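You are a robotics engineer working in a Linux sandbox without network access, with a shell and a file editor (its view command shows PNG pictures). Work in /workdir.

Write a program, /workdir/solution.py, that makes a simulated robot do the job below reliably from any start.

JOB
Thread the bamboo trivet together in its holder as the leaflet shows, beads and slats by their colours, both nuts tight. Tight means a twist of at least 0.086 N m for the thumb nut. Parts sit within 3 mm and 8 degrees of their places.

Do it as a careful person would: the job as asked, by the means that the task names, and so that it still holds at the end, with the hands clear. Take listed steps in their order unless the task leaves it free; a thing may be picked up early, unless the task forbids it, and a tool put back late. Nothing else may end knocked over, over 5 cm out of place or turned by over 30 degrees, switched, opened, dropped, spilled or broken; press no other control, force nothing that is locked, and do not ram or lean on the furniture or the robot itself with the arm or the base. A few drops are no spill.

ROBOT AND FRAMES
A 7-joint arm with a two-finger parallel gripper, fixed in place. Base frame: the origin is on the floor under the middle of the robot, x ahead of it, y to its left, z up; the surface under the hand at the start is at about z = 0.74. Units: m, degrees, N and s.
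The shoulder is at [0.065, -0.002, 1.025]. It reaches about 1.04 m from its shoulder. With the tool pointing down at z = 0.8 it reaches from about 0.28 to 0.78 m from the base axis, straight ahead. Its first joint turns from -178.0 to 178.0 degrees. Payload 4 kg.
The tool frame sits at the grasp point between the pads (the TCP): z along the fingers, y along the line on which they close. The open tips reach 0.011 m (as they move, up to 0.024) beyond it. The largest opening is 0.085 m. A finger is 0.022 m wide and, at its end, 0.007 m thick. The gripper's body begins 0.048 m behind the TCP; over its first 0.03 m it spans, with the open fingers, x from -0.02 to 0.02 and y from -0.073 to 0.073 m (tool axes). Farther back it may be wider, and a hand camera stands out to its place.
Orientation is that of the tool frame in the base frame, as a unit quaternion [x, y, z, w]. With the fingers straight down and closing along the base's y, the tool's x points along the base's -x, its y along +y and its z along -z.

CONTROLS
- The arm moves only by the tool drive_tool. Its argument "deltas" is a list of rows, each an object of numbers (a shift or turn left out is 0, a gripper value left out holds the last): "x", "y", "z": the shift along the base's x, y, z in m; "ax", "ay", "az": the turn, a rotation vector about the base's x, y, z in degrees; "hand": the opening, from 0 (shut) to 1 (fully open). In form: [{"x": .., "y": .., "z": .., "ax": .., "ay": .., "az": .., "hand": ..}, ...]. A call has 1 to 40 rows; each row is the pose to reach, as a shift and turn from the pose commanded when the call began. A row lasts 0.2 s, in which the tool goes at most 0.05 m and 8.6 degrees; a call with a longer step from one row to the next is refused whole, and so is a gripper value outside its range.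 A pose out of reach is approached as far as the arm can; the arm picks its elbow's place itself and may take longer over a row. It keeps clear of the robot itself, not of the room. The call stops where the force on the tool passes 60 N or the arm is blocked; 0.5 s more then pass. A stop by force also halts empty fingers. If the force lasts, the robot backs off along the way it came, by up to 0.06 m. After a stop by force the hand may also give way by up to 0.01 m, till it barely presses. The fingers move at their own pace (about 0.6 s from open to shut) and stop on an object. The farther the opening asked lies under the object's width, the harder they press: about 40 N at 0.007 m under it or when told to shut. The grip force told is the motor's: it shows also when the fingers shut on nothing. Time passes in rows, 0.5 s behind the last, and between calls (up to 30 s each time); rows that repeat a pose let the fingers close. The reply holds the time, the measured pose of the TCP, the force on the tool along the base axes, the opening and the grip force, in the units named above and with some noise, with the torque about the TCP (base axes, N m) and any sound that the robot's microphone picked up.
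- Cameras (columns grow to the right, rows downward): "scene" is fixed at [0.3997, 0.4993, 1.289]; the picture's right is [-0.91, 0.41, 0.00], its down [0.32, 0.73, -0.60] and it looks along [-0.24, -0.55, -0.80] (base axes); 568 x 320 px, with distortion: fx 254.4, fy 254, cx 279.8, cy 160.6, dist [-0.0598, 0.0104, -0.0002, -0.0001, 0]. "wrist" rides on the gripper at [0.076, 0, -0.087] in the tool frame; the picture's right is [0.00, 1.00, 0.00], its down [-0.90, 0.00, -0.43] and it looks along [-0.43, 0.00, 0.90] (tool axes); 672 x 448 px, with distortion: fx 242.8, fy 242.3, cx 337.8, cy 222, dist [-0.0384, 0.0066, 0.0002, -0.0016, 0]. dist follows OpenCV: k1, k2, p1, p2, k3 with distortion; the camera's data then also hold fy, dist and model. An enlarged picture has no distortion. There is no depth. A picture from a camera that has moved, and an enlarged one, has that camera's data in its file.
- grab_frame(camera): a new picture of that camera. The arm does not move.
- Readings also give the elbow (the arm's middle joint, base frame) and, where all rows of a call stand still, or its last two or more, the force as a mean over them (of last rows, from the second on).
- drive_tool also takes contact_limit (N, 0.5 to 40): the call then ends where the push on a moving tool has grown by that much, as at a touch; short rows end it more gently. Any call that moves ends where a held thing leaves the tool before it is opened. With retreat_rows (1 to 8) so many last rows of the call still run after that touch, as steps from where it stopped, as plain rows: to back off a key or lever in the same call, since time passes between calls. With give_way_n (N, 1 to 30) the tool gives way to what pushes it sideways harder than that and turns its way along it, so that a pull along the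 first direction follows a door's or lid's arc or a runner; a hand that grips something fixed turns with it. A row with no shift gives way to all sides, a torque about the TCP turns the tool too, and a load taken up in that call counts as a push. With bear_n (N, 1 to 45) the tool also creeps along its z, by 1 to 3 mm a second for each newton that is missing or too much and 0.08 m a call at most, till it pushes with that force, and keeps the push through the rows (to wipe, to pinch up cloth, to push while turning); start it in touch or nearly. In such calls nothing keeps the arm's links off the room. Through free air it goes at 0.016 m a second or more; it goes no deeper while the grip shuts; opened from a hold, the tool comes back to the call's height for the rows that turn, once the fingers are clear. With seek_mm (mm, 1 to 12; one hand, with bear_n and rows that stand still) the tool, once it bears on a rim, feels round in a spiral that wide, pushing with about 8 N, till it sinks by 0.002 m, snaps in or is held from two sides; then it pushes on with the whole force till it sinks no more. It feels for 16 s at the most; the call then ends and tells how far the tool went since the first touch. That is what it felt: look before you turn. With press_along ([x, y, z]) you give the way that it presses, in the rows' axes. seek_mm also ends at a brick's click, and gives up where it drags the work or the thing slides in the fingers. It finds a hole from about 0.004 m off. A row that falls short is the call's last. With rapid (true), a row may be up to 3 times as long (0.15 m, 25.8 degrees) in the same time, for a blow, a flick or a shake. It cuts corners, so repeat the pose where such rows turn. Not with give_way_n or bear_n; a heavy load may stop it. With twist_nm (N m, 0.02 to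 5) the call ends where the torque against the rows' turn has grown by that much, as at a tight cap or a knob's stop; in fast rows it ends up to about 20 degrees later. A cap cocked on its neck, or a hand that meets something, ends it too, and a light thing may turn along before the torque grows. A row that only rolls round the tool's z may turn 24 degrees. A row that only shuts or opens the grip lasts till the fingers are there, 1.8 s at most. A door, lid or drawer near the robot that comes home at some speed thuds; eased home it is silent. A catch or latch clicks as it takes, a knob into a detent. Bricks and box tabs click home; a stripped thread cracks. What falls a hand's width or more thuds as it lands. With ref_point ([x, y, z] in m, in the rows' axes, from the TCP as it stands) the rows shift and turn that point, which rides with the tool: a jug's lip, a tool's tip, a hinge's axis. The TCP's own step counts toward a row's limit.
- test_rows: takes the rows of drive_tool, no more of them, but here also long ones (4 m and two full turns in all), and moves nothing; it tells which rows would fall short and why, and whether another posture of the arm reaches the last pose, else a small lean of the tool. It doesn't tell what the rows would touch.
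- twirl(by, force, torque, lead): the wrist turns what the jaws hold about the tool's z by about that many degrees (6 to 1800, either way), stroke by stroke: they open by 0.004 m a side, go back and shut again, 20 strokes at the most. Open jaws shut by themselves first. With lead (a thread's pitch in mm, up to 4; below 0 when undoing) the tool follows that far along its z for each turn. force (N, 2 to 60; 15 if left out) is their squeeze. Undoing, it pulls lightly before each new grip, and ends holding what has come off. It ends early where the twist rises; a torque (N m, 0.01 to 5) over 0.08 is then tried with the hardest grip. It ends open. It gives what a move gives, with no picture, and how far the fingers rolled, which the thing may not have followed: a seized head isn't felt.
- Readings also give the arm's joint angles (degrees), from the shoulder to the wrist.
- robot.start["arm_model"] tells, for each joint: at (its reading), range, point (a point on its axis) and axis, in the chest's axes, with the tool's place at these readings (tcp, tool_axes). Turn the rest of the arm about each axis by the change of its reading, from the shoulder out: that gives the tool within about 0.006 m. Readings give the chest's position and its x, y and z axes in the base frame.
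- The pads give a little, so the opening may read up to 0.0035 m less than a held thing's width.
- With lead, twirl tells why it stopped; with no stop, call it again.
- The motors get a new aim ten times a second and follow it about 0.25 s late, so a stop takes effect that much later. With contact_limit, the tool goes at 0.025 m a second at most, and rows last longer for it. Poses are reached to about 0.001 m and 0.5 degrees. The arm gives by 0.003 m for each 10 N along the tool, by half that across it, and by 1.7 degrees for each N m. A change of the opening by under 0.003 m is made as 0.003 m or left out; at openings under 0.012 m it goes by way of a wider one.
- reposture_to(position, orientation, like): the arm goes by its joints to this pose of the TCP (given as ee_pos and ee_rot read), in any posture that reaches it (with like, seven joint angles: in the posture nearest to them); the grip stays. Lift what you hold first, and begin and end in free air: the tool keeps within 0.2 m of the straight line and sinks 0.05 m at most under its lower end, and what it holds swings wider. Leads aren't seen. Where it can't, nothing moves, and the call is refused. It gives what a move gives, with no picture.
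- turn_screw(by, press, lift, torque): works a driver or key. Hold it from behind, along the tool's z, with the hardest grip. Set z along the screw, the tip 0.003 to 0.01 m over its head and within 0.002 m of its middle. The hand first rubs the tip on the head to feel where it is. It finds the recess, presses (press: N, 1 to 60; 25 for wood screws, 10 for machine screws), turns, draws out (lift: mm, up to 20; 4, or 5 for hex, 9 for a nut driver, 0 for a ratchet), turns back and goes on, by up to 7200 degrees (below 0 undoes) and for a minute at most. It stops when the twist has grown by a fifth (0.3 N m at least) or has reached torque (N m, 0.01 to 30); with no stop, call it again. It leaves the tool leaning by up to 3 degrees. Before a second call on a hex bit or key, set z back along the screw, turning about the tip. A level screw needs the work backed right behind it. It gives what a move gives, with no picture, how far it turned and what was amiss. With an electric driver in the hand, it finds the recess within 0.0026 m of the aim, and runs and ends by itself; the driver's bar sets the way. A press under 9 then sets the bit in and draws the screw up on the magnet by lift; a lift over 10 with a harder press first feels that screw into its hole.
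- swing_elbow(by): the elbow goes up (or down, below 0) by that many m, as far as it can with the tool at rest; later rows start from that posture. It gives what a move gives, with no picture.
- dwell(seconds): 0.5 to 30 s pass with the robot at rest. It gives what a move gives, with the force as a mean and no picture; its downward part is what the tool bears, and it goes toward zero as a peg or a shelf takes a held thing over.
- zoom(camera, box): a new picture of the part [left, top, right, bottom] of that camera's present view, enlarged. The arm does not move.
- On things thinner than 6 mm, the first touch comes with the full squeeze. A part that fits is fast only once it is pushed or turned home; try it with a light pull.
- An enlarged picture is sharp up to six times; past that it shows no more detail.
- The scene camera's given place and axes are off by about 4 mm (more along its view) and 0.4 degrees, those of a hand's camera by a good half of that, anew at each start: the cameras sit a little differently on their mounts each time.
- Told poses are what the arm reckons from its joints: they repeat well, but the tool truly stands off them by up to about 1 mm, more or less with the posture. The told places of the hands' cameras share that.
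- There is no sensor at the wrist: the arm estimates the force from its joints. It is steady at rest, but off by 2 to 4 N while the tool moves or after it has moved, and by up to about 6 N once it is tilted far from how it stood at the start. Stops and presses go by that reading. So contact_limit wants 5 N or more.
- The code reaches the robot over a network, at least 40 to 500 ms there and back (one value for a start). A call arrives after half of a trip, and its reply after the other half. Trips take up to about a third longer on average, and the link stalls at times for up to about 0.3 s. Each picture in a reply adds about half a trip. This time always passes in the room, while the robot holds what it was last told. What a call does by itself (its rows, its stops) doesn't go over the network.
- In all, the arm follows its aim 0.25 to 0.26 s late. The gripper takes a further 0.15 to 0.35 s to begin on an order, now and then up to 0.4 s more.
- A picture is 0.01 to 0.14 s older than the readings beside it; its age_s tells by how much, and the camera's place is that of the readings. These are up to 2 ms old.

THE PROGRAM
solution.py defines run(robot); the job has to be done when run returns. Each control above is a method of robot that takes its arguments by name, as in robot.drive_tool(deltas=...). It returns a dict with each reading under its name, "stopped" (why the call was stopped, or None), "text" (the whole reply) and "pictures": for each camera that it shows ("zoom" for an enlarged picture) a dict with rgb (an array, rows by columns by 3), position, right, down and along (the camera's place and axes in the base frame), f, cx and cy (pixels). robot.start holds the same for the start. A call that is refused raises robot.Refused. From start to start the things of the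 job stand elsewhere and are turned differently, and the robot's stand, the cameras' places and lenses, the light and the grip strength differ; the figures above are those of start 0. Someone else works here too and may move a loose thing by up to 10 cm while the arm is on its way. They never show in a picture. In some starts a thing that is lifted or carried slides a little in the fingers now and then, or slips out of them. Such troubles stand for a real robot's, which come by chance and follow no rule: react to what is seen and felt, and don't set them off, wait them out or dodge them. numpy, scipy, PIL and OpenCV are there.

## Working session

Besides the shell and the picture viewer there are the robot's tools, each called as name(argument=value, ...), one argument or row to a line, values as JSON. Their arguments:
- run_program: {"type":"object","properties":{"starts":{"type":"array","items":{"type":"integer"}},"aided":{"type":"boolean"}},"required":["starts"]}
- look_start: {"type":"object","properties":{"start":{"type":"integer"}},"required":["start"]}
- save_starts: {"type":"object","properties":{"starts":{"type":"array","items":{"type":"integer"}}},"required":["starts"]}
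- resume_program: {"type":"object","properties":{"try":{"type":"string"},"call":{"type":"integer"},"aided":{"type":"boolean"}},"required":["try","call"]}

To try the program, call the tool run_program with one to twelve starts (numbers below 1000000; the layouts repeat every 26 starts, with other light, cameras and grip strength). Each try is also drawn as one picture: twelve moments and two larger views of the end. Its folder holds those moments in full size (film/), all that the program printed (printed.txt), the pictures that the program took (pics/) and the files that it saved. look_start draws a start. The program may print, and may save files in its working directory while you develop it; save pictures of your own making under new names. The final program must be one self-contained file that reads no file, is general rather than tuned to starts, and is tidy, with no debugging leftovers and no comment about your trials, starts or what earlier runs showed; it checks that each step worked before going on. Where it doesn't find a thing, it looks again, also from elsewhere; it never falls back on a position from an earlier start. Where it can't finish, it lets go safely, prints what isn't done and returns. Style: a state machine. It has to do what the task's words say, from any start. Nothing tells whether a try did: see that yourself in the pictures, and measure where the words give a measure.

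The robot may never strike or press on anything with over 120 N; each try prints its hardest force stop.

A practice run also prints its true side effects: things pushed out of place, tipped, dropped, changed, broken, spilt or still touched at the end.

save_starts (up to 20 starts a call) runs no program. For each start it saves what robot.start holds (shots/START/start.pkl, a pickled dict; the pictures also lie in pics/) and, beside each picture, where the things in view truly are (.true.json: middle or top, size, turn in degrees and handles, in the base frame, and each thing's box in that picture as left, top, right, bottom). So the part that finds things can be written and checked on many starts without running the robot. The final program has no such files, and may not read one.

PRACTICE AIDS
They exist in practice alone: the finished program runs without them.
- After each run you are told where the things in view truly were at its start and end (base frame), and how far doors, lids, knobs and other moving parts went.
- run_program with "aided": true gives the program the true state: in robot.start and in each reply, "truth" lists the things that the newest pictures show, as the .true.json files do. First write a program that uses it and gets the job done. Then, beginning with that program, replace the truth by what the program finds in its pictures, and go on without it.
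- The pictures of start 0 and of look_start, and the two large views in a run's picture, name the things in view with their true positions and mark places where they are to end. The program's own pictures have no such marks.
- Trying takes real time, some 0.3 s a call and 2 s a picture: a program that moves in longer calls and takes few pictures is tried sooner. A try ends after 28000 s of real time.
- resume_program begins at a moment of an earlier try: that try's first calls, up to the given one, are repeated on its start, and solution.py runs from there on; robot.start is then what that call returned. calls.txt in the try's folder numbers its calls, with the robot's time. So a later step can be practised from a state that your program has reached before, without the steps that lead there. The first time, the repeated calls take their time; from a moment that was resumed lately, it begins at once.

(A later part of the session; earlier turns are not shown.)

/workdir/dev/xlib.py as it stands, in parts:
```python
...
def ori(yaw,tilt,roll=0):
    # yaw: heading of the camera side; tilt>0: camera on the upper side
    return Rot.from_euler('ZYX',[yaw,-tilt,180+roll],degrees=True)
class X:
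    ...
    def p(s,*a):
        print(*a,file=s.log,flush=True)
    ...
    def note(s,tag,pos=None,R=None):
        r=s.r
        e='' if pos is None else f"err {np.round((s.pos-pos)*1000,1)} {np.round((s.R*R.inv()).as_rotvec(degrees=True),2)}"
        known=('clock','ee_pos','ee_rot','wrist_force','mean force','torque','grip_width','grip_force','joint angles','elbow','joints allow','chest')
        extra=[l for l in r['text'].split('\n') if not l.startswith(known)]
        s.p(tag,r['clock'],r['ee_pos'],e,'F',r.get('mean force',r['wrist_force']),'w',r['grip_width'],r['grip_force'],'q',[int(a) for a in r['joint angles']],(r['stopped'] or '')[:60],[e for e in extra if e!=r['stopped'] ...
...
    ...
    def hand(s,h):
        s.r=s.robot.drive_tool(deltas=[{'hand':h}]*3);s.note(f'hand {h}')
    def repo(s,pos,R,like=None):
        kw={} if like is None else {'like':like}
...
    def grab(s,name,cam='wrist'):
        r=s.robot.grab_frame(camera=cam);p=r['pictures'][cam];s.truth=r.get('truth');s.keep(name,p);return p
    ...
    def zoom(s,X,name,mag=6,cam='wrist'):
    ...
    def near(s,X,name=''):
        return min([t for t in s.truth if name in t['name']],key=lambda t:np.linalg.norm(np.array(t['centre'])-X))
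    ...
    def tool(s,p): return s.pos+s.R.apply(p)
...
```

```bash
cd /workdir; cat dev/data.py dev/xlib.py dev/t2.py dev/t3.py dev/m.py
```

```text
import glob,pickle,cv2,numpy as np,os
G={'__name__':'sol'}
import types,sys
def lib(files='[a-h]_*'):
    m=types.ModuleType('sol');sys.modules['sol']=m
    src=''.join(open(f).read() for f in sorted(glob.glob(f'/workdir/dev/src/{files}.py')))
    open('/tmp/sol_lib.py','w').write(src)
    exec(compile(src,'/tmp/sol_lib.py','exec'),m.__dict__);return m
S=lib()
globals().update({k:v for k,v in S.__dict__.items() if not k.startswith('__')})
RUNS=sorted(glob.glob('/workdir/runs/01[23]_*'),key=lambda d:int(d.split('start')[-1]))
class Run:
    def __init__(s,d):
        s.d=d;s.n=int(d.split('start')[-1]);s.meta=pickle.load(open(d+'/data.pkl','rb'));s.mount=Pose(np.zeros(3),np.eye(3))
        s.known=pickle.load(open(d+'/known.pkl','rb')) if os.path.exists(d+'/known.pkl') else []
        if os.path.exists('/workdir/dev/mounts.pkl'):
            m=pickle.load(open('/workdir/dev/mounts.pkl','rb')).get(s.n)
            if m: s.mount=Pose(*m)
    def view(s,n,raw=False):
        p=s.meta[n];rgb=cv2.imread(f'{s.d}/{n}.png')[...,::-1].copy()
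        cam=Pose(np.array(p['position']),Rotation.from_matrix(np.column_stack([p['right'],p['down'],p['along']])).as_matrix())
        if 'dist' in p:
            K=np.array([[p['f'],0,p['cx']],[0,p['fy'],p['cy']],[0,0,1]]);K2=K.copy();K2[1,1]=p['f']
            rgb=cv2.undistort(rgb,K,np.array(p['dist']),None,K2)
        return View(rgb,cam if raw else cam@s.mount,p['f'],(p['cx'],p['cy']))
    def tool(s,n):
        st=s.meta[n]['state'];return Pose(np.array(st['ee_pos']),Rotation.from_quat(st['ee_rot']).as_matrix())
    def things(s,name): return [t for t in s.known if name in t['name']]
def draw(v,items,crop=None,scale=1,g=0.8):
    im=cv2.resize((255*(v.rgb[...,::-1]/255.)**g).astype(np.uint8),None,fx=scale,fy=scale,interpolation=cv2.INTER_CUBIC)
    for it in items:
        o,pose=it[:2];col=it[2] if len(it)>2 else (0,255,0)
        for a,b in (v.project(pose.place(o(pose.local(v.camera.p))))+.5)*scale-.5:
            a,b=a+(b-a)*.3,a+(b-a)*.7
            if abs(a).max()<1e4: cv2.line(im,tuple((a*16).astype(int)),tuple((b*16).astype(int)),col,1,cv2.LINE_AA,4)
    if crop:
        c=v.project(items[0][1].p)*scale;im=cv2.getRectSubPix(im,crop,tuple(map(float,np.round(c))))
    return im
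def sheet(T,cols,name='/workdir/dev/a.png'):
    T=list(T)
    while len(T)%cols:T.append(T[0]*0)
    cv2.imwrite(name,np.vstack([np.hstack(T[i:i+cols]) for i in range(0,len(T),cols)]))
def label(im,t): cv2.putText(im,str(t),(3,13),0,.42,(0,255,255),1);return im
np.set_printoptions(precision=2,suppress=True,linewidth=170)
import numpy as np, time, pickle
from PIL import Image
from scipy.spatial.transform import Rotation as Rot
def ori(yaw,tilt,roll=0):
    # yaw: heading of the camera side; tilt>0: camera on the upper side
    return Rot.from_euler('ZYX',[yaw,-tilt,180+roll],degrees=True)
class X:
    def __init__(s,robot):
        s.robot=robot;s.r=robot.start;s.log=open('log.txt','w');s.pics={};s.truth=robot.start.get('truth')
    def p(s,*a):
        print(*a,file=s.log,flush=True)
    @property
    def pos(s): return np.array(s.r['ee_pos'])
    @property
    def R(s): return Rot.from_quat(s.r['ee_rot'])
    def note(s,tag,pos=None,R=None):
        r=s.r
        e='' if pos is None else f"err {np.round((s.pos-pos)*1000,1)} {np.round((s.R*R.inv()).as_rotvec(degrees=True),2)}"
        known=('clock','ee_pos','ee_rot','wrist_force','mean force','torque','grip_width','grip_force','joint angles','elbow','joints allow','chest')
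        extra=[l for l in r['text'].split('\n') if not l.startswith(known)]
        s.p(tag,r['clock'],r['ee_pos'],e,'F',r.get('mean force',r['wrist_force']),'w',r['grip_width'],r['grip_force'],'q',[int(a) for a in r['joint angles']],(r['stopped'] or '')[:60],[e for e in extra if e!=r['stopped']] or '')
    def go(s,pos,R=None,hand=None,step=0.04,hold=2,tag='',**kw):
        R=s.cR if R is None else R
        d=np.array(pos)-s.cp;v=(R*s.cR.inv()).as_rotvec(degrees=True)
        n=int(max(np.linalg.norm(d)/step,np.linalg.norm(v)/7.5))+1
        rows=[dict(zip(('x','y','z','ax','ay','az'),map(float,np.r_[d,v]*min(i,n)/n))) for i in range(1,n+1+hold)]
        if hand is not None:
            for q in rows:q['hand']=hand
        s.r=s.robot.drive_tool(deltas=rows,**kw)
        f=np.clip((s.pos-s.cp)@d/(d@d+1e-12),0,1) if s.r['stopped'] else 1
        s.cp,s.cR=s.cp+f*d,Rot.from_rotvec(v*f,degrees=True)*s.cR
        if tag or s.r['stopped']: s.note(tag,np.array(pos),R)
    def push(s,pos,tag,**kw):
        R=s.cR
        for i,o in enumerate([(0,0),(-1,0),(0,1),(0,-1),(1,0),(-1,1),(-1,-1),(1,1),(1,-1),(-2,0),(2,0),(0,2),(0,-2)]):
            Q=np.array(pos)+[o[0]*.0009,o[1]*.0009,0]
            if i: s.go([Q[0],Q[1],s.cp[2]+0.003],R)
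            s.go(Q,R,tag=tag+str(o),**kw)
            if not s.r['stopped']: return True
        return False
    def fine(s,pos,R,n=2):
        for i in range(n): s.go(pos,R,tag=' fine')
    def hand(s,h):
        s.r=s.robot.drive_tool(deltas=[{'hand':h}]*3);s.note(f'hand {h}')
    def repo(s,pos,R,like=None):
        kw={} if like is None else {'like':like}
        s.r=s.robot.reposture_to(position=list(map(float,pos)),orientation=list(R.as_quat()),**kw);s.note('repo',np.array(pos),R);s.cp=np.array(pos);s.cR=R
    def grab(s,name,cam='wrist'):
        r=s.robot.grab_frame(camera=cam);p=r['pictures'][cam];s.truth=r.get('truth');s.keep(name,p);return p
    def keep(s,name,p):
        s.pics[name]=dict(p,rgb=None,state={k:v for k,v in s.r.items() if k not in('pictures','truth')},truth=s.truth)
        Image.fromarray(p['rgb']).save(name+'.png')
    def zoom(s,X,name,mag=6,cam='wrist'):
        p=dict(s.robot.start['pictures'].get(cam) or s.grab('tmp',cam))
        if cam=='wrist':
            M=s.R.as_matrix();p.update(position=s.pos+M@[.076,0,-.087],right=M@[0,1,0],down=M@[-.903,0,-.43],along=M@[-.43,0,.903])
        d=np.array(X)-p['position']; z=d@p['along']
        x,y=d@p['right']/z,d@p['down']/z
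        k=p['dist'];r2=x*x+y*y;q=1+k[0]*r2+k[1]*r2*r2
        u,v=p['f']*x*q+p['cx'],p['fy']*y*q+p['cy']
        H,W=p['rgb'].shape[:2];w,h=W/mag/2,H/mag/2
        u=np.clip(u,w,W-w);v=np.clip(v,h,H-h)
        r=s.robot.zoom(camera=cam,box=[int(round(a)) for a in(u-w,v-h,u+w,v+h)]);s.truth=r.get('truth')
        s.keep(name,r['pictures']['zoom']);return r['pictures']['zoom']
    def near(s,X,name=''):
        return min([t for t in s.truth if name in t['name']],key=lambda t:np.linalg.norm(np.array(t['centre'])-X))
    def t(s,X,name=''):
        t=s.near(X,name);s.p('   T',t['name'],t['centre'],t['yaw'],t['tilt'],np.round(X,4))
    def tool(s,p): return s.pos+s.R.apply(p)
    def done(s): pickle.dump(s.pics,open('data.pkl','wb'))
def run(robot):
    x=X(robot)
    try: main(x)
    finally: x.done()
from data import *
def mk(q):
    zt,zr,yo,ys,xh=np.array(q)/1000
    def o(eye):
        E=[]
        for s in(1,-1):
            E+=[stroke((xh,s*ys,zt),(xh,s*yo,zt),8)]*3+[stroke((xh,s*ys,zr),(xh,s*yo,zr),8),stroke((xh,s*yo,zr),(xh,s*yo,zt-.002),20),stroke((xh,s*ys,zr),(xh,s*ys,zt-.002),20),stroke((-xh,s*.04255,zr),(-xh,s*.04255,zt-.004),20)]
        return np.concatenate(E)
    return o
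q=np.array([10.,-24.2,49.2,44.,11.])
R=[Run(d) for d in RUNS];D=[]
for r in R:
    for n in r.meta:
        if n.startswith('fing'): D.append((r,n,r.view(n,True),r.tool(n)))
def cal(o,v,t):
    s,p=slide(o,t,v,0.008,3.5,v.camera.r[:,2]);return fit(o,p,[v],np.eye(3),[unit(t.p-v.camera.p)],(3.5,1.2))
# joint shape fit on one picture with z_rear fixed
r,n,v,t=D[4];s,p=cal(mk(q),v,t)
for sg in(3.5,2,1.2):
    f=lambda u:-match(mk(q+np.r_[u[0],0,u[1:3],0]),p.shifted(u[3:]/1000),[v],sg)
    b=optimize.minimize(f,np.zeros(6),method='Nelder-Mead',options=dict(initial_simplex=np.vstack([np.zeros(6),.3*np.eye(6)]),xatol=.005,maxfev=3000));u=b.x
    q=q+np.r_[u[0],0,u[1:3],0];p=p.shifted(u[3:]/1000);print(q,b.fun)
M={}
for r,n,v,t in D:
    s,p=cal(mk(q),v,t);m=v.camera.inverse()@t@p.inverse()@v.camera
    print(r.n,n,round(s,2),m.p*1000,Rotation.from_matrix(m.r).as_rotvec(degrees=True),end='\n' if r.n in M else ' | ')
    M[r.n]=(m.p,m.r)
pickle.dump(M,open('mounts.pkl','wb'))
from data import *
A=[];b=[]
for d in RUNS:
    r=Run(d);F=np.array(r.things('frame')[0]['centre']);F[2]=.909;out=[];Ar=[];br=[]
    def add(n,v,p,P):
        u=unit(P-v.camera.p);Pr=np.eye(3)-np.outer(u,u);Ar.append(Pr@r.tool(n).r);br.append(Pr@(p-P)*1000)
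    for n,dy in(('midL',.055),('rodL',.055),('rodR',-.055)):
        v=r.view(n);s,p=slide(rod_outline,level(F+dy*Y),v,.005);s,p=fit(rod_outline,p,[v]);out.append(f'{s:.2f}{(p.p-F-dy*Y)[:2]*1000}');add(n,v,p.p,F+dy*Y)
    for n in r.meta:
        if n[0] in'A' and r.meta[n]['part']['tilt']<20:
            t=r.meta[n]['part'];o=nut_outline if 'nut' in t['name'] else bead_outline
            P=np.array(t['centre']);P[2]=(.748 if P[2]>.75 else .74)+(.0065 if 'nut' in t['name'] else .007)
            for m in(n,'B'+n[1:]):
                v=r.view(m);s,p=slide(o,level(P),v,.005);s,p=fit(o,p,[v]);add(m,v,p.p,P)
            out.append(f'{t["name"][0]}{s:.2f}{(p.p-P)[:2]*1000}')
    print(r.n,np.linalg.lstsq(np.vstack(Ar),np.hstack(br),rcond=None)[0],*out);A+=Ar;b+=br
print(np.linalg.lstsq(np.vstack(A),np.hstack(b),rcond=None)[0])
import sys,glob,numpy as np,cv2,os
# montage: m.py run cols width names...
run=sys.argv[1]
d=sorted(glob.glob('/workdir/runs/*'))[-1] if run=='last' else glob.glob(f'/workdir/runs/{run}*')[0]
cols=int(sys.argv[2]);w=int(sys.argv[3]);h=w*2//3
T=[]
for n in sys.argv[4:]:
  for f in sorted(glob.glob(f'{d}/{n}.png')+glob.glob(f'{d}/{n}.jpg')):
    a=cv2.imread(f);s=min(w/a.shape[1],h/a.shape[0]);a=cv2.resize(a,None,fx=s,fy=s,interpolation=cv2.INTER_AREA)[:h,:w]
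    g=float(os.environ.get('G',1));a=(255*(a/255.)**g).astype(np.uint8)
    b=np.zeros((h,w,3),np.uint8);b[:a.shape[0],:a.shape[1]]=a;cv2.putText(b,os.path.basename(f)[:-4],(3,14),0,0.5,(0,255,255),1);T.append(b)
while len(T)%cols:T.append(T[0]*0)
cv2.imwrite('/workdir/dev/a.png',np.vstack([np.hstack(T[i:i+cols]) for i in range(0,len(T),cols)]))
```

```bash
cd /workdir; cat dev/e2.py; cat dev/e4.py
```

```text
def main(x):
    x.repo([0.5,0.0,1.1],ori(0,25),like=[0,0,0,90,0,60,0])
    x.grab('open')
    F=np.array([0.54,-0.175,0]);used=[]
    z=0.766;k=0
    for name in ['cream bead']*2+['dark slat']+['black bead']*2+['pale slat']+['cream bead']*2+['dark slat']+['black bead']*2+['pale slat']:
        k+=1
        x.go([0.55,-0.3 if 'slat' in name else 0.15,1.05],ori(0,25),hand=0.42);x.grab('look')
        t=[t for t in x.truth if t['name']==name and t['centre'][2]<0.76][0]
        B=np.array(t['centre']);x.p('==',k,name,B)
        if 'bead' in name:
            R=R2=ori(0,37);G=np.array([-0.005,0,0.023]);h=.014;P=F+[0,0.055 if k%3==1 else -0.055,0.927];low=0.777
        else:
            R=ori(t['yaw']%180-180,0);R2=ori(-90,0);G=np.array([0,0,0.018]);h=.02;P=F+[0,0,0.93];low=0.82
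        x.go(B+[0,0,0.25]-R.apply(G),R)
        x.go(B+[0,0,0.04]-R.apply(G),R);x.zoom(B,f'hover{k}',4 if 'bead' in name else 1.6)
        x.go(B-R.apply(G),step=0.005,contact_limit=8,tag='down')
        x.hand(0)
        x.go(B+[0,0,0.21]-R.apply(G))
        x.go(P+[0,0,0.02]-R2.apply(G),R2);x.go(P-R2.apply(G),tag='over')
        x.zoom(P,f'over{k}',6 if 'bead' in name else 1.5);x.t(x.tool(G))
        if 'slat' in name:
            x.zoom(P+[0,.055,0],f'overA{k}',4);x.zoom(P-[0,.055,0],f'overB{k}',6)
        e=P-x.near(P)['centre'];e[2]=0
        if abs(e).max()>0.0009: P=P+e*.8;x.go(P-R2.apply(G),tag='corr')
        if not x.push(P-[0,0,0.045]-R2.apply(G),step=0.003,contact_limit=7,tag='enter'): x.grab('fail');return
        P[2]=max(low,z+h/2+0.001)
        x.push(P-R2.apply(G),step=0.005,contact_limit=10,tag='lower')
        x.hand(0.35);P[2]=0.96;x.go(P-R2.apply(G),tag='up');x.grab('after');P[2]=z+h/2;x.t(P,name)
        if k%3!=1:z+=h
        if k%3==0:
            x.go([0.50,-0.175,0.96],ori(0,60));x.zoom(F+[0,0,.84],f'stack{k}',2)
    x.go([0.5,0.1,1.05],ori(0,25),hand=0.42);x.grab('look')
def main(x):
    C=np.array([.076,0,-.087]);known={}
    def cam(c,R,**k): x.go(np.array(c)-R.apply(C),R,step=0.045,hold=1,**k)
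    def learn():
        for t in x.truth: known[(t['name'],tuple(t['centre']))]=t
    def box(name,b):
        r=x.robot.zoom(camera='wrist',box=b);x.truth=r['truth'];x.keep(name,r['pictures']['zoom']);learn()
    ST=[((0.48,0.14,1.19),5),((0.66,0.14,1.19),25),((0.66,-0.40,1.19),25),((0.48,-0.40,1.19),5)]
    R=ori(0,5);x.repo(np.array(ST[0][0])-R.apply(C),R,like=[-15,0,0,90,0,80,0])
    for i,(c,t) in enumerate(ST):
        if i: cam(c,ori(0,t))
        x.grab(f's{i}');learn()
        for j,(u,v) in enumerate([(141,0),(327,0),(141,122),(327,122)]): box(f's{i}t{j}',[u,v,u+207,v+138])
        if i in(1,2): box(f'fing{i}',[192,200,480,392])
        if i==1:
            cam((0.60,0.14,1.19),ori(15,52));x.grab('leafw');learn()
            L=[t for t in known.values() if t['name']=='leaflet']
            x.zoom(np.array(L[0]['centre'])-[.03,0,0] if L else [0.87,.3,.87],'leaf',2.0)
    x.p(list(known.values()))
    pickle.dump(list(known.values()),open('known.pkl','wb'))
    rng=np.random.default_rng(int(abs(x.robot.start['ee_pos'][0])*1e4))
    F=[t for t in known.values() if t['name']=='trivet frame']
    if F:
        F=np.array(F[0]['centre']);F[2]=0.909
        cam(F+[0.018,0,0.135],ori(-90,0),hand=0.16)
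        x.zoom(F+[0,.055,0],'midL');x.zoom(F-[0,.055,0],'midR');x.grab('midw')
        cam(F+[-0.02,-0.055,0.15],ori(-20,37));x.zoom(F-[0,.055,0],'rodR')
        cam(F+[-0.02,0.055,0.15],ori(-10,37));x.zoom(F+[0,.055,0],'rodL')
    sl=[t for t in known.values() if 'slat' in t['name']]
    for i,t in enumerate(sl):
        B=np.array(t['centre']);az=np.degrees(np.arctan2(B[1],B[0]-.06));u=np.array([np.cos(np.radians(az)),np.sin(np.radians(az)),0]);r=np.hypot(*B[:2])
        cam(B-0.08*u+[0,0,0.35],ori(az,37 if r>.6 else 15),hand=0.45);x.zoom(B,f'S{i}',3);x.pics[f'S{i}']['part']=t
    cam([0.6,0.1,1.1],ori(0,37),hand=0.45)
    small=[t for t in known.values() if t['name'] in('cream bead','black bead','thumb nut') and t['centre'][1]>(F[1]+0.19 if len(F) else 0.05) and 0.47<np.hypot(*t['centre'][:2]) and t['centre'][0]<0.78]
    rng.shuffle(small)
    pick=[t for t in small if t['tilt']>20]
    for n in('cream bead','black bead','thumb nut'):
        pick+=[t for t in small if t['name']==n and t['tilt']<20][:1]
    for i,t in enumerate(pick):
        B=np.array(t['centre']);az=np.degrees(np.arctan2(B[1],B[0]-.06));u=np.array([np.cos(np.radians(az)),np.sin(np.radians(az)),0])
        B2=B+np.r_[rng.normal(0,.002,2),0]
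        cam(B2-0.10*u+[0,0,0.21],ori(az,37 if np.hypot(*B[:2])>.6 else 20));x.zoom(B2,f'A{i}',5)
        cam(B2+[0,0,0.175],ori(az,37));x.zoom(B2,f'B{i}',5)
        x.pics[f'A{i}']['part']=x.pics[f'B{i}']['part']=t
```

```bash
cd /workdir; G=0.8 python3 dev/m.py 012_start0 3 560 s0 s1 s2 s3 leafw fing1; ls runs/012_start0
```

```text
A0.png
A1.png
A2.png
A3.png
A4.png
A5.png
B0.png
B1.png
B2.png
B3.png
B4.png
B5.png
calls.txt
data.pkl
film
film.png
fing0.png
fing3.png
known.pkl
leaf.png
leafw.png
log.txt
midL.png
midR.png
midw.png
pics
printed.txt
rodL.png
rodR.png
s0.png
s0t0.png
s0t1.png
s0t2.png
s0t3.png
s1.png
s1t0.png
s1t1.png
s1t2.png
s1t3.png
s2.png
s2t0.png
s2t1.png
s2t2.png
s2t3.png
s3.png
s3t0.png
s3t1.png
s3t2.png
s3t3.png
solution.py
```

View /workdir/dev/a.png

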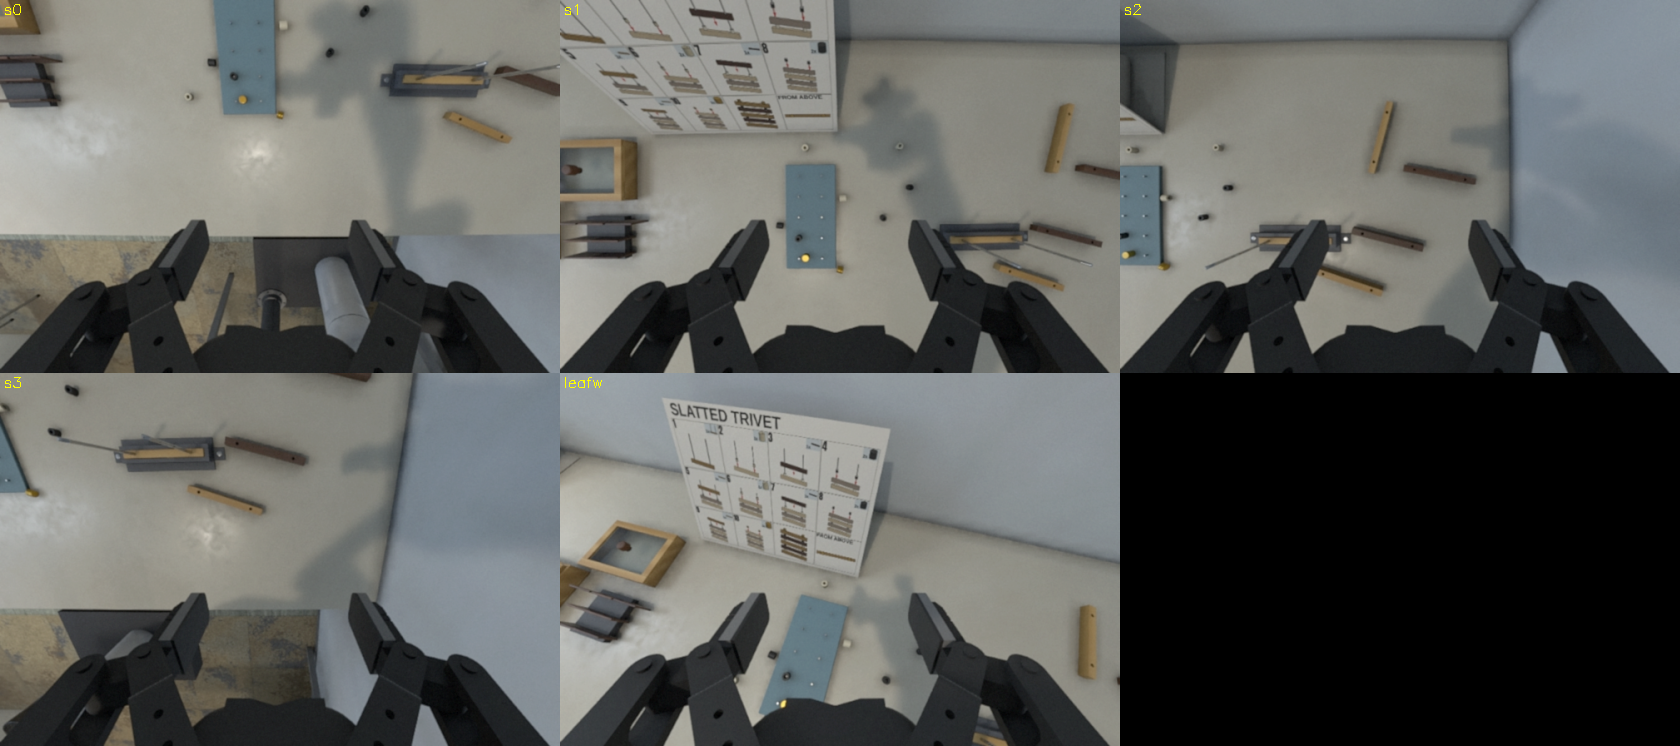

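```bash
cd /workdir; tail -8 runs/010_start9/calls.txt; tail -12 runs/010_start9/log.txt; cat runs/010_start9/printed.txt | tail -5; head -30 runs/011_start9/calls.txt; cat dev/e3.py
```

```text
151 320.1 s drive_tool
152 321.6 s drive_tool
153 323.3 s drive_tool
154 324.8 s drive_tool
155 326.4 s drive_tool
156 327.9 s drive_tool
157 329.6 s drive_tool
158 330.0 s grab_frame
enter(-1, 0) 294.9 [0.5304, -0.1206, 0.9242] err [ 1.1  0.2 20.8] [-0.   -0.2   0.36] F [-0.6, -1.6, 2.2] w 0.014 29.5 q [-54, 22, -39, 126, 43, 1, -21] stopped in row 4: the force on the tool changed by as much a 
enter(0, 1) 297.9 [0.5312, -0.12, 0.9243] err [ 1.  -0.1 20.9] [-0.   -0.2   0.36] F [0.4, -1.6, 2.2] w 0.014 30.3 q [-54, 22, -39, 126, 43, 1, -21] stopped in row 4: the force on the tool changed by as much a 
enter(0, -1) 301.1 [0.5309, -0.1212, 0.9241] err [ 0.7  0.5 20.7] [-0.11 -0.34 -0.04] F [-0.1, -1.1, 1.5] w 0.014 29.7 q [-53, 22, -37, 126, 43, 0, -21] stopped in row 4: the force on the tool changed by as much a 
enter(1, 0) 304.3 [0.5322, -0.1209, 0.9242] err [ 1.1 -0.1 20.8] [ 0.04 -0.45 -0.11] F [0.1, 0.0, 1.4] w 0.014 30.1 q [-53, 22, -38, 126, 43, 0, -21] stopped in row 4: the force on the tool changed by as much a 
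enter(-1, 1) 307.4 [0.5298, -0.1195, 0.9237] err [ 0.5  0.4 20.3] [-0.15 -0.45  0.07] F [0.6, -1.5, 0.5] w 0.014 29.9 q [-52, 21, -37, 126, 43, 0, -21] stopped in row 4: the force on the tool changed by as much a 
enter(-1, -1) 310.6 [0.5297, -0.1209, 0.9241] err [ 0.4  0.8 20.7] [-0.04 -0.45  0.11] F [-0.6, -1.2, 1.3] w 0.014 30.5 q [-54, 22, -38, 126, 43, 0, -21] stopped in row 4: the force on the tool changed by as much a 
enter(1, 1) 313.7 [0.5324, -0.12, 0.9242] err [ 1.3 -0.1 20.8] [-0.29  0.02  0.14] F [-0.9, -0.7, 0.8] w 0.014 30.0 q [-53, 22, -38, 125, 43, 1, -21] stopped in row 4: the force on the tool changed by as much a 
enter(1, -1) 316.9 [0.5325, -0.121, 0.9243] err [ 1.4  0.7 20.9] [-0.18  0.02  0.18] F [0.0, 1.0, -0.8] w 0.014 29.8 q [-53, 22, -39, 125, 43, 2, -21] stopped in row 4: the force on the tool changed by as much a 
enter(-2, 0) 320.1 [0.5294, -0.1209, 0.9241] err [ 1.  -0.1 20.7] [-0.29 -0.3   0.14] F [0.3, -1.1, 1.8] w 0.014 29.2 q [-53, 21, -37, 126, 43, 0, -21] stopped in row 4: the force on the tool changed by as much a 
enter(2, 0) 323.3 [0.5327, -0.1207, 0.9242] err [ 0.7  0.1 20.8] [-0.04 -0.56  0.11] F [1.2, -1.2, 0.6] w 0.014 29.7 q [-53, 22, -38, 126, 43, 0, -21] stopped in row 4: the force on the tool changed by as much a 
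enter(0, 2) 326.4 [0.5306, -0.1193, 0.924] err [ 0.4 -0.3 20.6] [-0.29 -0.09  0.14] F [0.5, -0.1, 0.5] w 0.014 30.0 q [-52, 22, -38, 126, 43, 1, -21] stopped in row 4: the force on the tool changed by as much a 
enter(0, -2) 329.6 [0.5306, -0.1217, 0.9242] err [ 0.4  0.9 20.8] [-0.15 -0.45  0.43] F [-0.4, 1.9, 0.9] w 0.014 29.6 q [-54, 22, -38, 126, 43, 0, -20] stopped in row 4: the force on the tool changed by as much a 
1 7.9 s reposture_to
2 8.3 s grab_frame
3 10.9 s drive_tool
4 11.3 s grab_frame
5 14.0 s drive_tool
6 16.6 s drive_tool
7 17.2 s zoom
8 20.7 s drive_tool
9 22.8 s drive_tool
10 25.3 s drive_tool
11 28.3 s drive_tool
12 29.8 s drive_tool
13 30.2 s zoom
14 32.1 s drive_tool
15 36.6 s drive_tool
16 42.1 s drive_tool
17 44.0 s drive_tool
18 46.4 s drive_tool
19 46.8 s grab_frame
20 49.9 s drive_tool
21 50.2 s grab_frame
22 52.7 s drive_tool
23 55.9 s drive_tool
24 56.3 s zoom
25 59.7 s drive_tool
26 61.6 s drive_tool
27 64.8 s drive_tool
28 67.5 s drive_tool
29 69.0 s drive_tool
30 69.4 s zoom
def main(x):
    R=ori(0,37);G=np.array([-0.005,0,0.023]);P=np.array([0.54,-0.1205,0.907])
    x.cp=x.pos;x.cR=R
    rng=np.random.default_rng(0)
    for i in range(24):
        o=rng.uniform(-1.3,1.3,2).round(1)
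        Q=P+[o[0]/1000,o[1]/1000,0]
        x.go(Q-R.apply(G),R,step=0.005,hold=1)
        x.zoom(x.tool(G),f'z{i:02d}',6);p0=x.tool(G)
        x.go(Q-[0,0,0.010]-R.apply(G),R,step=0.002,contact_limit=7,hold=1)
        f=x.near(P,'frame');b=x.near(P,'bead')
        x.p('#',i,o,np.round((p0-P)*1000,1),np.round((x.tool(G)-P)*1000,1),'STOP' if x.r['stopped'] else 'ok',b['centre'],b['tilt'],f['centre'],f['tilt'])
        x.go(Q-R.apply(G),R,step=0.005,hold=0)
```

```bash
cd /workdir; cat > dev/e5.py <<'EOF'
def main(x):
    x.repo([0.5,0.0,1.1],ori(0,25),like=[0,0,0,90,0,60,0])
    x.grab('open')
    F=np.array(x.near(np.array([.55,-.2,.8]),'frame')['centre']);F[2]=0
    def sync(): x.cp=x.pos;x.cR=x.R
    for k in range(2):
        x.go([0.55,0.15,1.05],ori(0,25),hand=0.42);x.grab('look')
        t=[t for t in x.truth if t['name']=='thumb nut' and t['centre'][2]<0.76 and t['tilt']<20][0]
        B=np.array(t['centre']);x.p('==',k,B)
        R=ori(0,0);G=np.array([0,0,0.019]);P=F+[0.001*k,0.055 if k else -0.055,0.909+0.0065]
        x.go(B+[0,0,0.25]-R.apply(G),R)
        x.go(B+[0,0,0.04]-R.apply(G),R);x.zoom(B,f'hover{k}',5)
        x.go(B-R.apply(G),step=0.005,contact_limit=8,tag='down')
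        x.hand(0)
        x.go(B+[0,0,0.21]-R.apply(G))
        x.go(P+[0,0,0.03]-R.apply(G),R);x.go(P+[0,0,0.015]-R.apply(G),tag='over')
        x.zoom(P+[0,0,.008],f'over{k}',5);x.t(x.tool(G))
        x.go(P-[0,0,0.008]-R.apply(G),step=0.002,contact_limit=6,tag='touch');sync()
        x.zoom(P,f'touch{k}',5);x.t(x.tool(G))
        for j in range(4):
            x.r=x.robot.twirl(by=1800,torque=0.13,lead=0.8);x.note('twirl');x.p(x.r['text'],list(x.r));sync()
            x.zoom(P,f'tw{k}{j}',5);x.t(x.tool(G),'nut')
            if x.r['stopped'] or 'rose' in x.r['text']: break
        x.go(x.pos+[0,0,.05],tag='up')
        x.repo([0.5,0.0,1.1],ori(0,25),like=[0,0,0,90,0,60,0])
EOF
cat dev/xlib.py dev/e5.py > solution.py
```

```text
(no output)
```

run_program(
  starts=[9],
  aided=true,
)

```text
start 9: the program crashed; ended at 219 s after 25 calls; force stops 0; side effects: none; picture: runs/014_start9/film.png
truly, at the start (base frame, m): cream bead middle [0.715, 0.125, 0.747], turned -68.0 degrees; cream bead middle [0.613, 0.011, 0.747], turned 37.0 degrees; dark slat middle [0.549, -0.409, 0.75], turned -82.0 degrees; black bead middle [0.59, 0.23, 0.755], turned 0.0 degrees; black bead middle [0.647, 0.09, 0.747], turned 55.0 degrees; pale slat middle [0.453, -0.397, 0.75], turned -89.0 degrees; cream bead middle [0.635, 0.23, 0.755], turned 0.0 degrees; cream bead middle [0.562, 0.11, 0.747], turned 155.0 degrees; dark slat middle [0.605, -0.387, 0.75], turned 85.0 degrees; black bead middle [0.48, 0.276, 0.747], turned 144.0 degrees; black bead middle [0.424, 0.008, 0.747], turned -152.0 degrees; pale slat middle [0.629, -0.184, 0.75], turned 116.0 degrees; thumb nut middle [0.5, 0.23, 0.754], turned 0.0 degrees; thumb nut middle [0.374, 0.117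, 0.746], turned 18.0 degrees; bead board middle [0.59, 0.205, 0.747], turned -90.0 degrees; trivet frame middle [0.54, -0.175, 0.827], turned -90.0 degrees
truly, at the end (base frame, m): cream bead middle [0.715, 0.125, 0.747], turned -68.0 degrees; cream bead middle [0.613, 0.011, 0.747], turned 37.0 degrees; dark slat middle [0.549, -0.409, 0.75], turned -82.0 degrees; black bead middle [0.59, 0.23, 0.755], turned 0.0 degrees; black bead middle [0.647, 0.09, 0.747], turned 55.0 degrees; pale slat middle [0.453, -0.397, 0.75], turned -89.0 degrees; cream bead middle [0.635, 0.23, 0.755], turned 0.0 degrees; cream bead middle [0.562, 0.11, 0.747], turned 155.0 degrees; dark slat middle [0.605, -0.387, 0.75], turned 85.0 degrees; black bead middle [0.48, 0.276, 0.747], turned 144.0 degrees; black bead middle [0.424, 0.008, 0.747], turned -152.0 degrees; pale slat middle [0.629, -0.184, 0.75], turned 116.0 degrees; thumb nut middle [0.54, -0.23, 0.908], turned 18.0 degrees; bead board middle [0.59, 0.205, 0.747], turned -90.0 degrees; leaflet middle [0.859, 0.355, 0.873], turned -87.0 degrees; trivet frame middle [0.54, -0.175, 0.828], turned -90.0 degrees
Traceback (most recent call last):
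  File "solution.py", line 73, in run
    try: main(x)
         ~~~~^^^
  File "solution.py", line 82, in main
    t=[t for t in x.truth if t['name']=='thumb nut' and t['centre'][2]<0.76 and t['tilt']<20][0]
      ~~~~~~~~~~~~~~~~~~~~~~~~~~~~~~~~~~~~~~~~~~~~~~~~~~~~~~~~~~~~~~~~~~~~~~~~~~~~~~~~~~~~~~~^^^
IndexError: list index out of range
```

```bash
cd /workdir; cut -c1-420 runs/014_start9/log.txt | head -60; G=0.8 python3 dev/m.py 014 3 500 hover0 over0 touch0 tw00 tw01 tw03
```

```text
repo 7.9 [0.5001, -0.0001, 1.0996] err [ 0.1 -0.1 -0.4] [-0.34  0.18 -0.07] F [1.4, -0.1, 1.6] w 0.0852 0.0 q [-20, 1, -20, 101, 0, 53, 0]  
== 0 [0.374 0.117 0.746]
down 20.7 [0.3738, 0.117, 0.7651] err [-0.2  0.   0.1] [ 0.   -0.   -0.23] F [0.17, 1.01, -0.31] w 0.0356 0.1 q [9, 35, -14, 127, 24, 20, -44]  
hand 0 22.8 [0.3738, 0.1171, 0.7652]  F [0.13, 0.93, -0.32] w 0.0148 29.8 q [9, 35, -14, 127, 24, 20, -44]  
over 30.2 [0.5405, -0.2297, 0.9496] err [0.5 0.3 0.1] [ 0.   -0.   -0.23] F [0.87, 0.04, -0.29] w 0.0148 29.7 q [-35, 35, -16, 75, 10, 69, 17]  
   T thumb nut [0.541, -0.23, 0.931] 18.0 0 [ 0.5405 -0.2297  0.9306]
touch 34.4 [0.5403, -0.2298, 0.9317] err [0.3 0.2 5.2] [ 0.   -0.   -0.23] F [-0.9, 1.1, 0.5] w 0.0148 29.7 q [-35, 36, -16, 77, 10, 67, 17] stopped in row 13: the force on the tool changed by as much  
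   T thumb nut [0.541, -0.23, 0.913] 18.0 0 [ 0.5403 -0.2298  0.9127]
twirl 97.7 [0.5398, -0.23, 0.9308]  F [0.14, -0.1, 0.52] w 0.0227 0.0 q [2, 42, 51, 79, -33, 73, -169]  ['fingers rolled: 940.0', 'strokes: 6']
clock: 97.7
ee_pos: [0.5398, -0.23, 0.9308]
ee_rot: [0.35, 0.937, -0.002, -0.001]
wrist_force: [0.1, -0.2, 0.6]
mean force: [0.14, -0.1, 0.52]
torque: [0.01, 0.05, 0.0]
grip_width: 0.0227
grip_force: 0.0
joint angles: [2.1, 42.6, 51.6, 79.5, -33.2, 73.8, -169.7]
elbow: [0.349, 0.0029, 1.3311]
chest position: [-0.0001, -0.0, 1.025]
chest axes: [[1.0, 0.0, 0.0], [0.0, 1.0, 0.0], [0.0, 0.0, 1.0]]
fingers rolled: 940.0
strokes: 6 ['stopped', 'text', 'clock', 'ee_pos', 'ee_rot', 'wrist_force', 'mean force', 'torque', 'grip_width', 'grip_force', 'joint angles', 'elbow', 'chest position', 'chest axes', 'fingers rolled', 'strokes', 'truth', 'pictures']
   T thumb nut [0.54, -0.23, 0.911] 156.0 0 [ 0.5397 -0.2301  0.9118]
twirl 169.5 [0.5388, -0.23, 0.9286]  F [0.17, 0.13, 0.79] w 0.0227 0.1 q [1, 43, 52, 79, -35, 74, -168]  ['fingers rolled: 900.0', 'strokes: 6']
clock: 169.5
ee_pos: [0.5388, -0.23, 0.9286]
ee_rot: [0.35, 0.937, 0.007, -0.002]
wrist_force: [0.2, 0.5, 0.7]
mean force: [0.17, 0.13, 0.79]
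torque: [0.01, 0.12, 0.06]
grip_width: 0.0227
grip_force: 0.1
joint angles: [1.9, 43.2, 52.9, 79.6, -35.2, 74.7, -168.1]
elbow: [0.352, 0.0021, 1.328]
chest position: [-0.0001, -0.0, 1.025]
chest axes: [[1.0, 0.0, 0.0], [0.0, 1.0, 0.0], [0.0, 0.0, 1.0]]
fingers rolled: 900.0
strokes: 6 ['stopped', 'text', 'clock', 'ee_pos', 'ee_rot', 'wrist_force', 'mean force', 'torque', 'grip_width', 'grip_force', 'joint angles', 'elbow', 'chest position', 'chest axes', 'fingers rolled', 'strokes', 'truth', 'pictures']
   T thumb nut [0.54, -0.23, 0.909] -25.0 0 [ 0.5388 -0.2297  0.9096]
twirl 208.6 [0.5388, -0.2304, 0.9283]  F [0.74, -0.7, -0.74] w 0.0227 0.1 q [-9, 37, 29, 79, -19, 68, -80] the twist at the wrist rose to the torque asked for ['fingers rolled: 297.0', 'strokes: 4', 'stopped: the twist at the wrist rose to the torque asked for']
clock: 208.6
ee_pos: [0.5388, -0.2304, 0.9283]
ee_rot: [-0.485, 0.874, 0.006, 0.004]
wrist_force: [0.8, -0.7, -0.6]
mean force: [0.74, -0.7, -0.74]
torque: [0.17, 0.25, 0.04]
grip_width: 0.0227
grip_force: 0.1
joint angles: [-9.9, 37.5, 29.0, 79.1, -19.3, 68.6, -80.9]
elbow: [0.3128, -0.0499, 1.3569]
chest position: [-0.0001, -0.0, 1.025]
chest axes: [[1.0, 0.0, 0.0], [0.0, 1.0, 0.0], [0.0, 0.0, 1.0]]
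fingers rolled: 297.0
strokes: 4
stopped: the twist at the wrist rose to the torque asked for ['stopped', 'text', 'clock', 'ee_pos', 'ee_rot', 'wrist_force', 'mean force', 'torque', 'grip_width', 'grip_force', 'joint angles', 'elbow', 'chest position', 'chest axes', 'fingers rolled', 'strokes', 'truth', 'pictures']
   T thumb nut [0.54, -0.23, 0.908] 18.0 0 [ 0.5388 -0.2301  0.9093]
up 211.1 [0.5388, -0.2306, 0.9788] err [ 0.  -0.2  0.5] [ 0.06 -0.1   0.1 ] F [0.35, 0.94, 0.0] w 0.0227 0.0 q [-9, 34, 29, 73, -17, 76, -82]  
repo 216.3 [0.4998, 0.0004, 1.1005] err [-0.2  0.4  0.5] [0.09 0.18 0.14] F [0.1, -0.5, 0.4] w 0.0227 0.0 q [-5, 0, -4, 101, 0, 53, 0]  
```

View /workdir/dev/a.png

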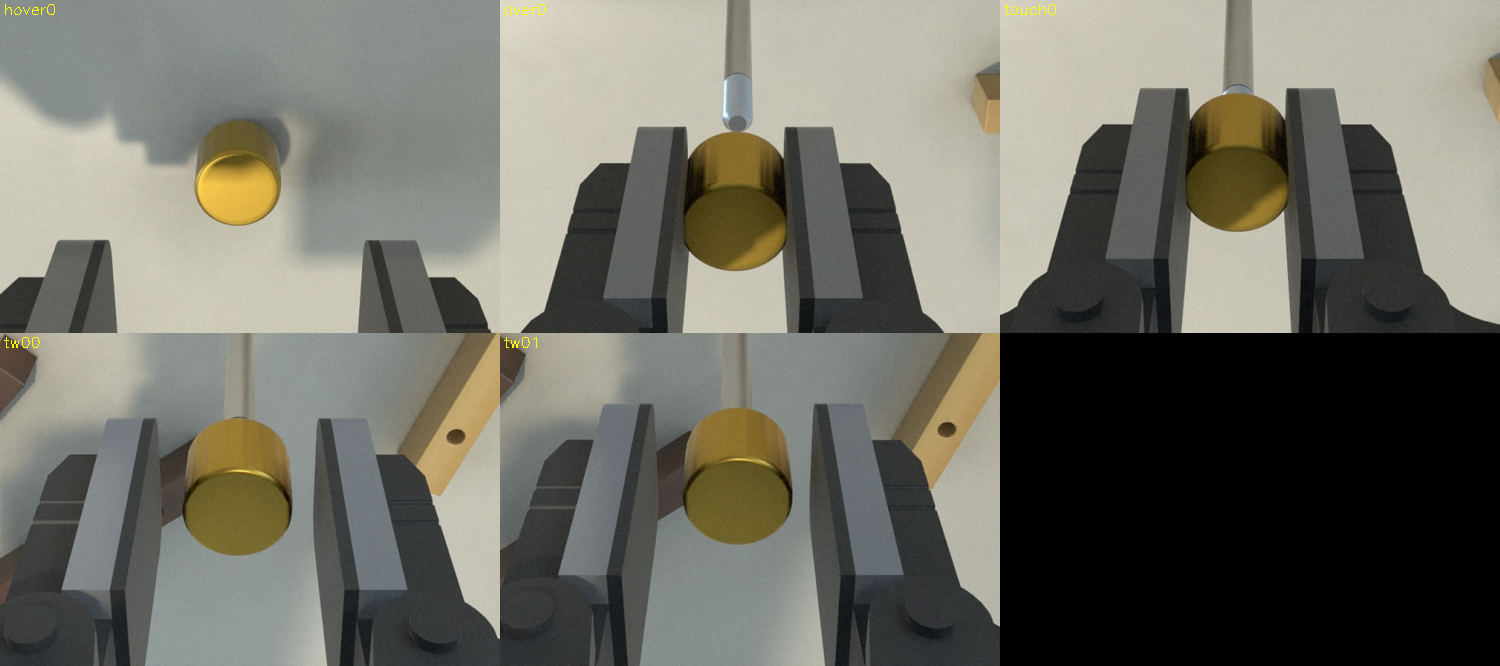

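```bash
cd /workdir; cat runs/014_start9/calls.txt | tail -12; cat > dev/e6.py <<'EOF'
def main(x):
    def sync(): x.cp=x.pos;x.cR=x.R
    sync();P=np.array([.54,-.23,.9085])
    x.go(x.pos+[0,0,.06]);x.repo([.54,-.23,.99],ori(90,0),like=[-25,35,0,75,0,70,-90])
    x.go([.54,-.23,.928],step=.01);x.hand(0)
    def rep(tag):
        r=x.robot.dwell(seconds=.5);x.grab('g');t=x.near(P,'nut');f=x.near(P,'frame')
        x.p(tag,round(x.R.as_euler('ZYX',degrees=True)[0],1),r['torque'],r['mean force'],t['centre'],t['yaw'],f['yaw'],{k:v for k,v in t.items() if k not in('centre','yaw','name')} if tag=='s' else '')
    rep('s')
    for a in(0,-90,-170,-185,-195,-200,-205,-210,-214,-218,-222,-225,-228,-231,-234,-238):
        x.go([.54,-.23,.928+a/360*.0008],ori(a,0),twist_nm=0.4);rep(a)
        if x.r['stopped']: sync()
        x.p('    ',[l for l in x.r['text'].split('\n') if 'sound' in l or 'hear' in l],x.r['joint angles'])
    x.hand(.3);x.go(x.pos+[0,0,.06]);x.repo([.54,-.23,.99],ori(30,0),like=[-25,35,0,75,0,70,-30]);x.go([.54,-.23,.9275],step=.01)
    for tq in(.13,.2,.3,.5):
        x.r=x.robot.twirl(by=90,torque=tq,lead=0.8);x.note(f'twirl{tq}');sync();rep(tq)
EOF
cat dev/xlib.py dev/e6.py > solution.py
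```

```text
14 34.4 s drive_tool
15 34.8 s zoom
16 97.7 s twirl
17 98.0 s zoom
18 169.5 s twirl
19 169.9 s zoom
20 208.6 s twirl
21 209.0 s zoom
22 211.1 s drive_tool
23 216.3 s reposture_to
24 218.6 s drive_tool
25 219.0 s grab_frame
```

```bash
cd /workdir; sed -i 's/ori(90,0),like=\[-25,35,0,75,0,70,-90\]/ori(140,0),like=[-25,35,0,75,0,70,166]/; s/ori(a,0),twist/ori(a+50,0),twist/; s/like=\[-25,35,0,75,0,70,-30\]/like=[-25,35,0,75,0,70,56]/' dev/e6.py; cat dev/xlib.py dev/e6.py > solution.py
```

```text
(no output)
```

resume_program(
  try="014_start9",
  call=19,
  aided=true,
)

```text
start 9: the program ran to its end; ended at 333 s after 70 calls; force stops 0; side effects: none; picture: runs/015_start9/film.png
truly, at the start (base frame, m): cream bead middle [0.715, 0.125, 0.747], turned -68.0 degrees; cream bead middle [0.613, 0.011, 0.747], turned 37.0 degrees; dark slat middle [0.549, -0.409, 0.75], turned -82.0 degrees; black bead middle [0.59, 0.23, 0.755], turned 0.0 degrees; black bead middle [0.647, 0.09, 0.747], turned 55.0 degrees; pale slat middle [0.453, -0.397, 0.75], turned -89.0 degrees; cream bead middle [0.635, 0.23, 0.755], turned 0.0 degrees; cream bead middle [0.562, 0.11, 0.747], turned 155.0 degrees; dark slat middle [0.605, -0.387, 0.75], turned 85.0 degrees; black bead middle [0.48, 0.276, 0.747], turned 144.0 degrees; black bead middle [0.424, 0.008, 0.747], turned -152.0 degrees; pale slat middle [0.629, -0.184, 0.75], turned 116.0 degrees; thumb nut middle [0.5, 0.23, 0.754], turned 0.0 degrees; thumb nut middle [0.374, 0.117, 0.746], turned 18.0 degrees; bead board middle [0.59, 0.205, 0.747], turned -90.0 degrees; trivet frame middle [0.54, -0.175, 0.827], turned -90.0 degrees
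truly, at the end (base frame, m): cream bead middle [0.715, 0.125, 0.747], turned -68.0 degrees; cream bead middle [0.613, 0.011, 0.747], turned 37.0 degrees; dark slat middle [0.549, -0.409, 0.75], turned -82.0 degrees; black bead middle [0.647, 0.09, 0.747], turned 55.0 degrees; pale slat middle [0.453, -0.397, 0.75], turned -89.0 degrees; cream bead middle [0.562, 0.11, 0.747], turned 155.0 degrees; dark slat middle [0.605, -0.387, 0.75], turned 85.0 degrees; black bead middle [0.424, 0.008, 0.747], turned -152.0 degrees; pale slat middle [0.629, -0.184, 0.75], turned 116.0 degrees; thumb nut middle [0.54, -0.23, 0.908], turned 18.0 degrees; trivet frame middle [0.54, -0.175, 0.827], turned -90.0 degrees
```

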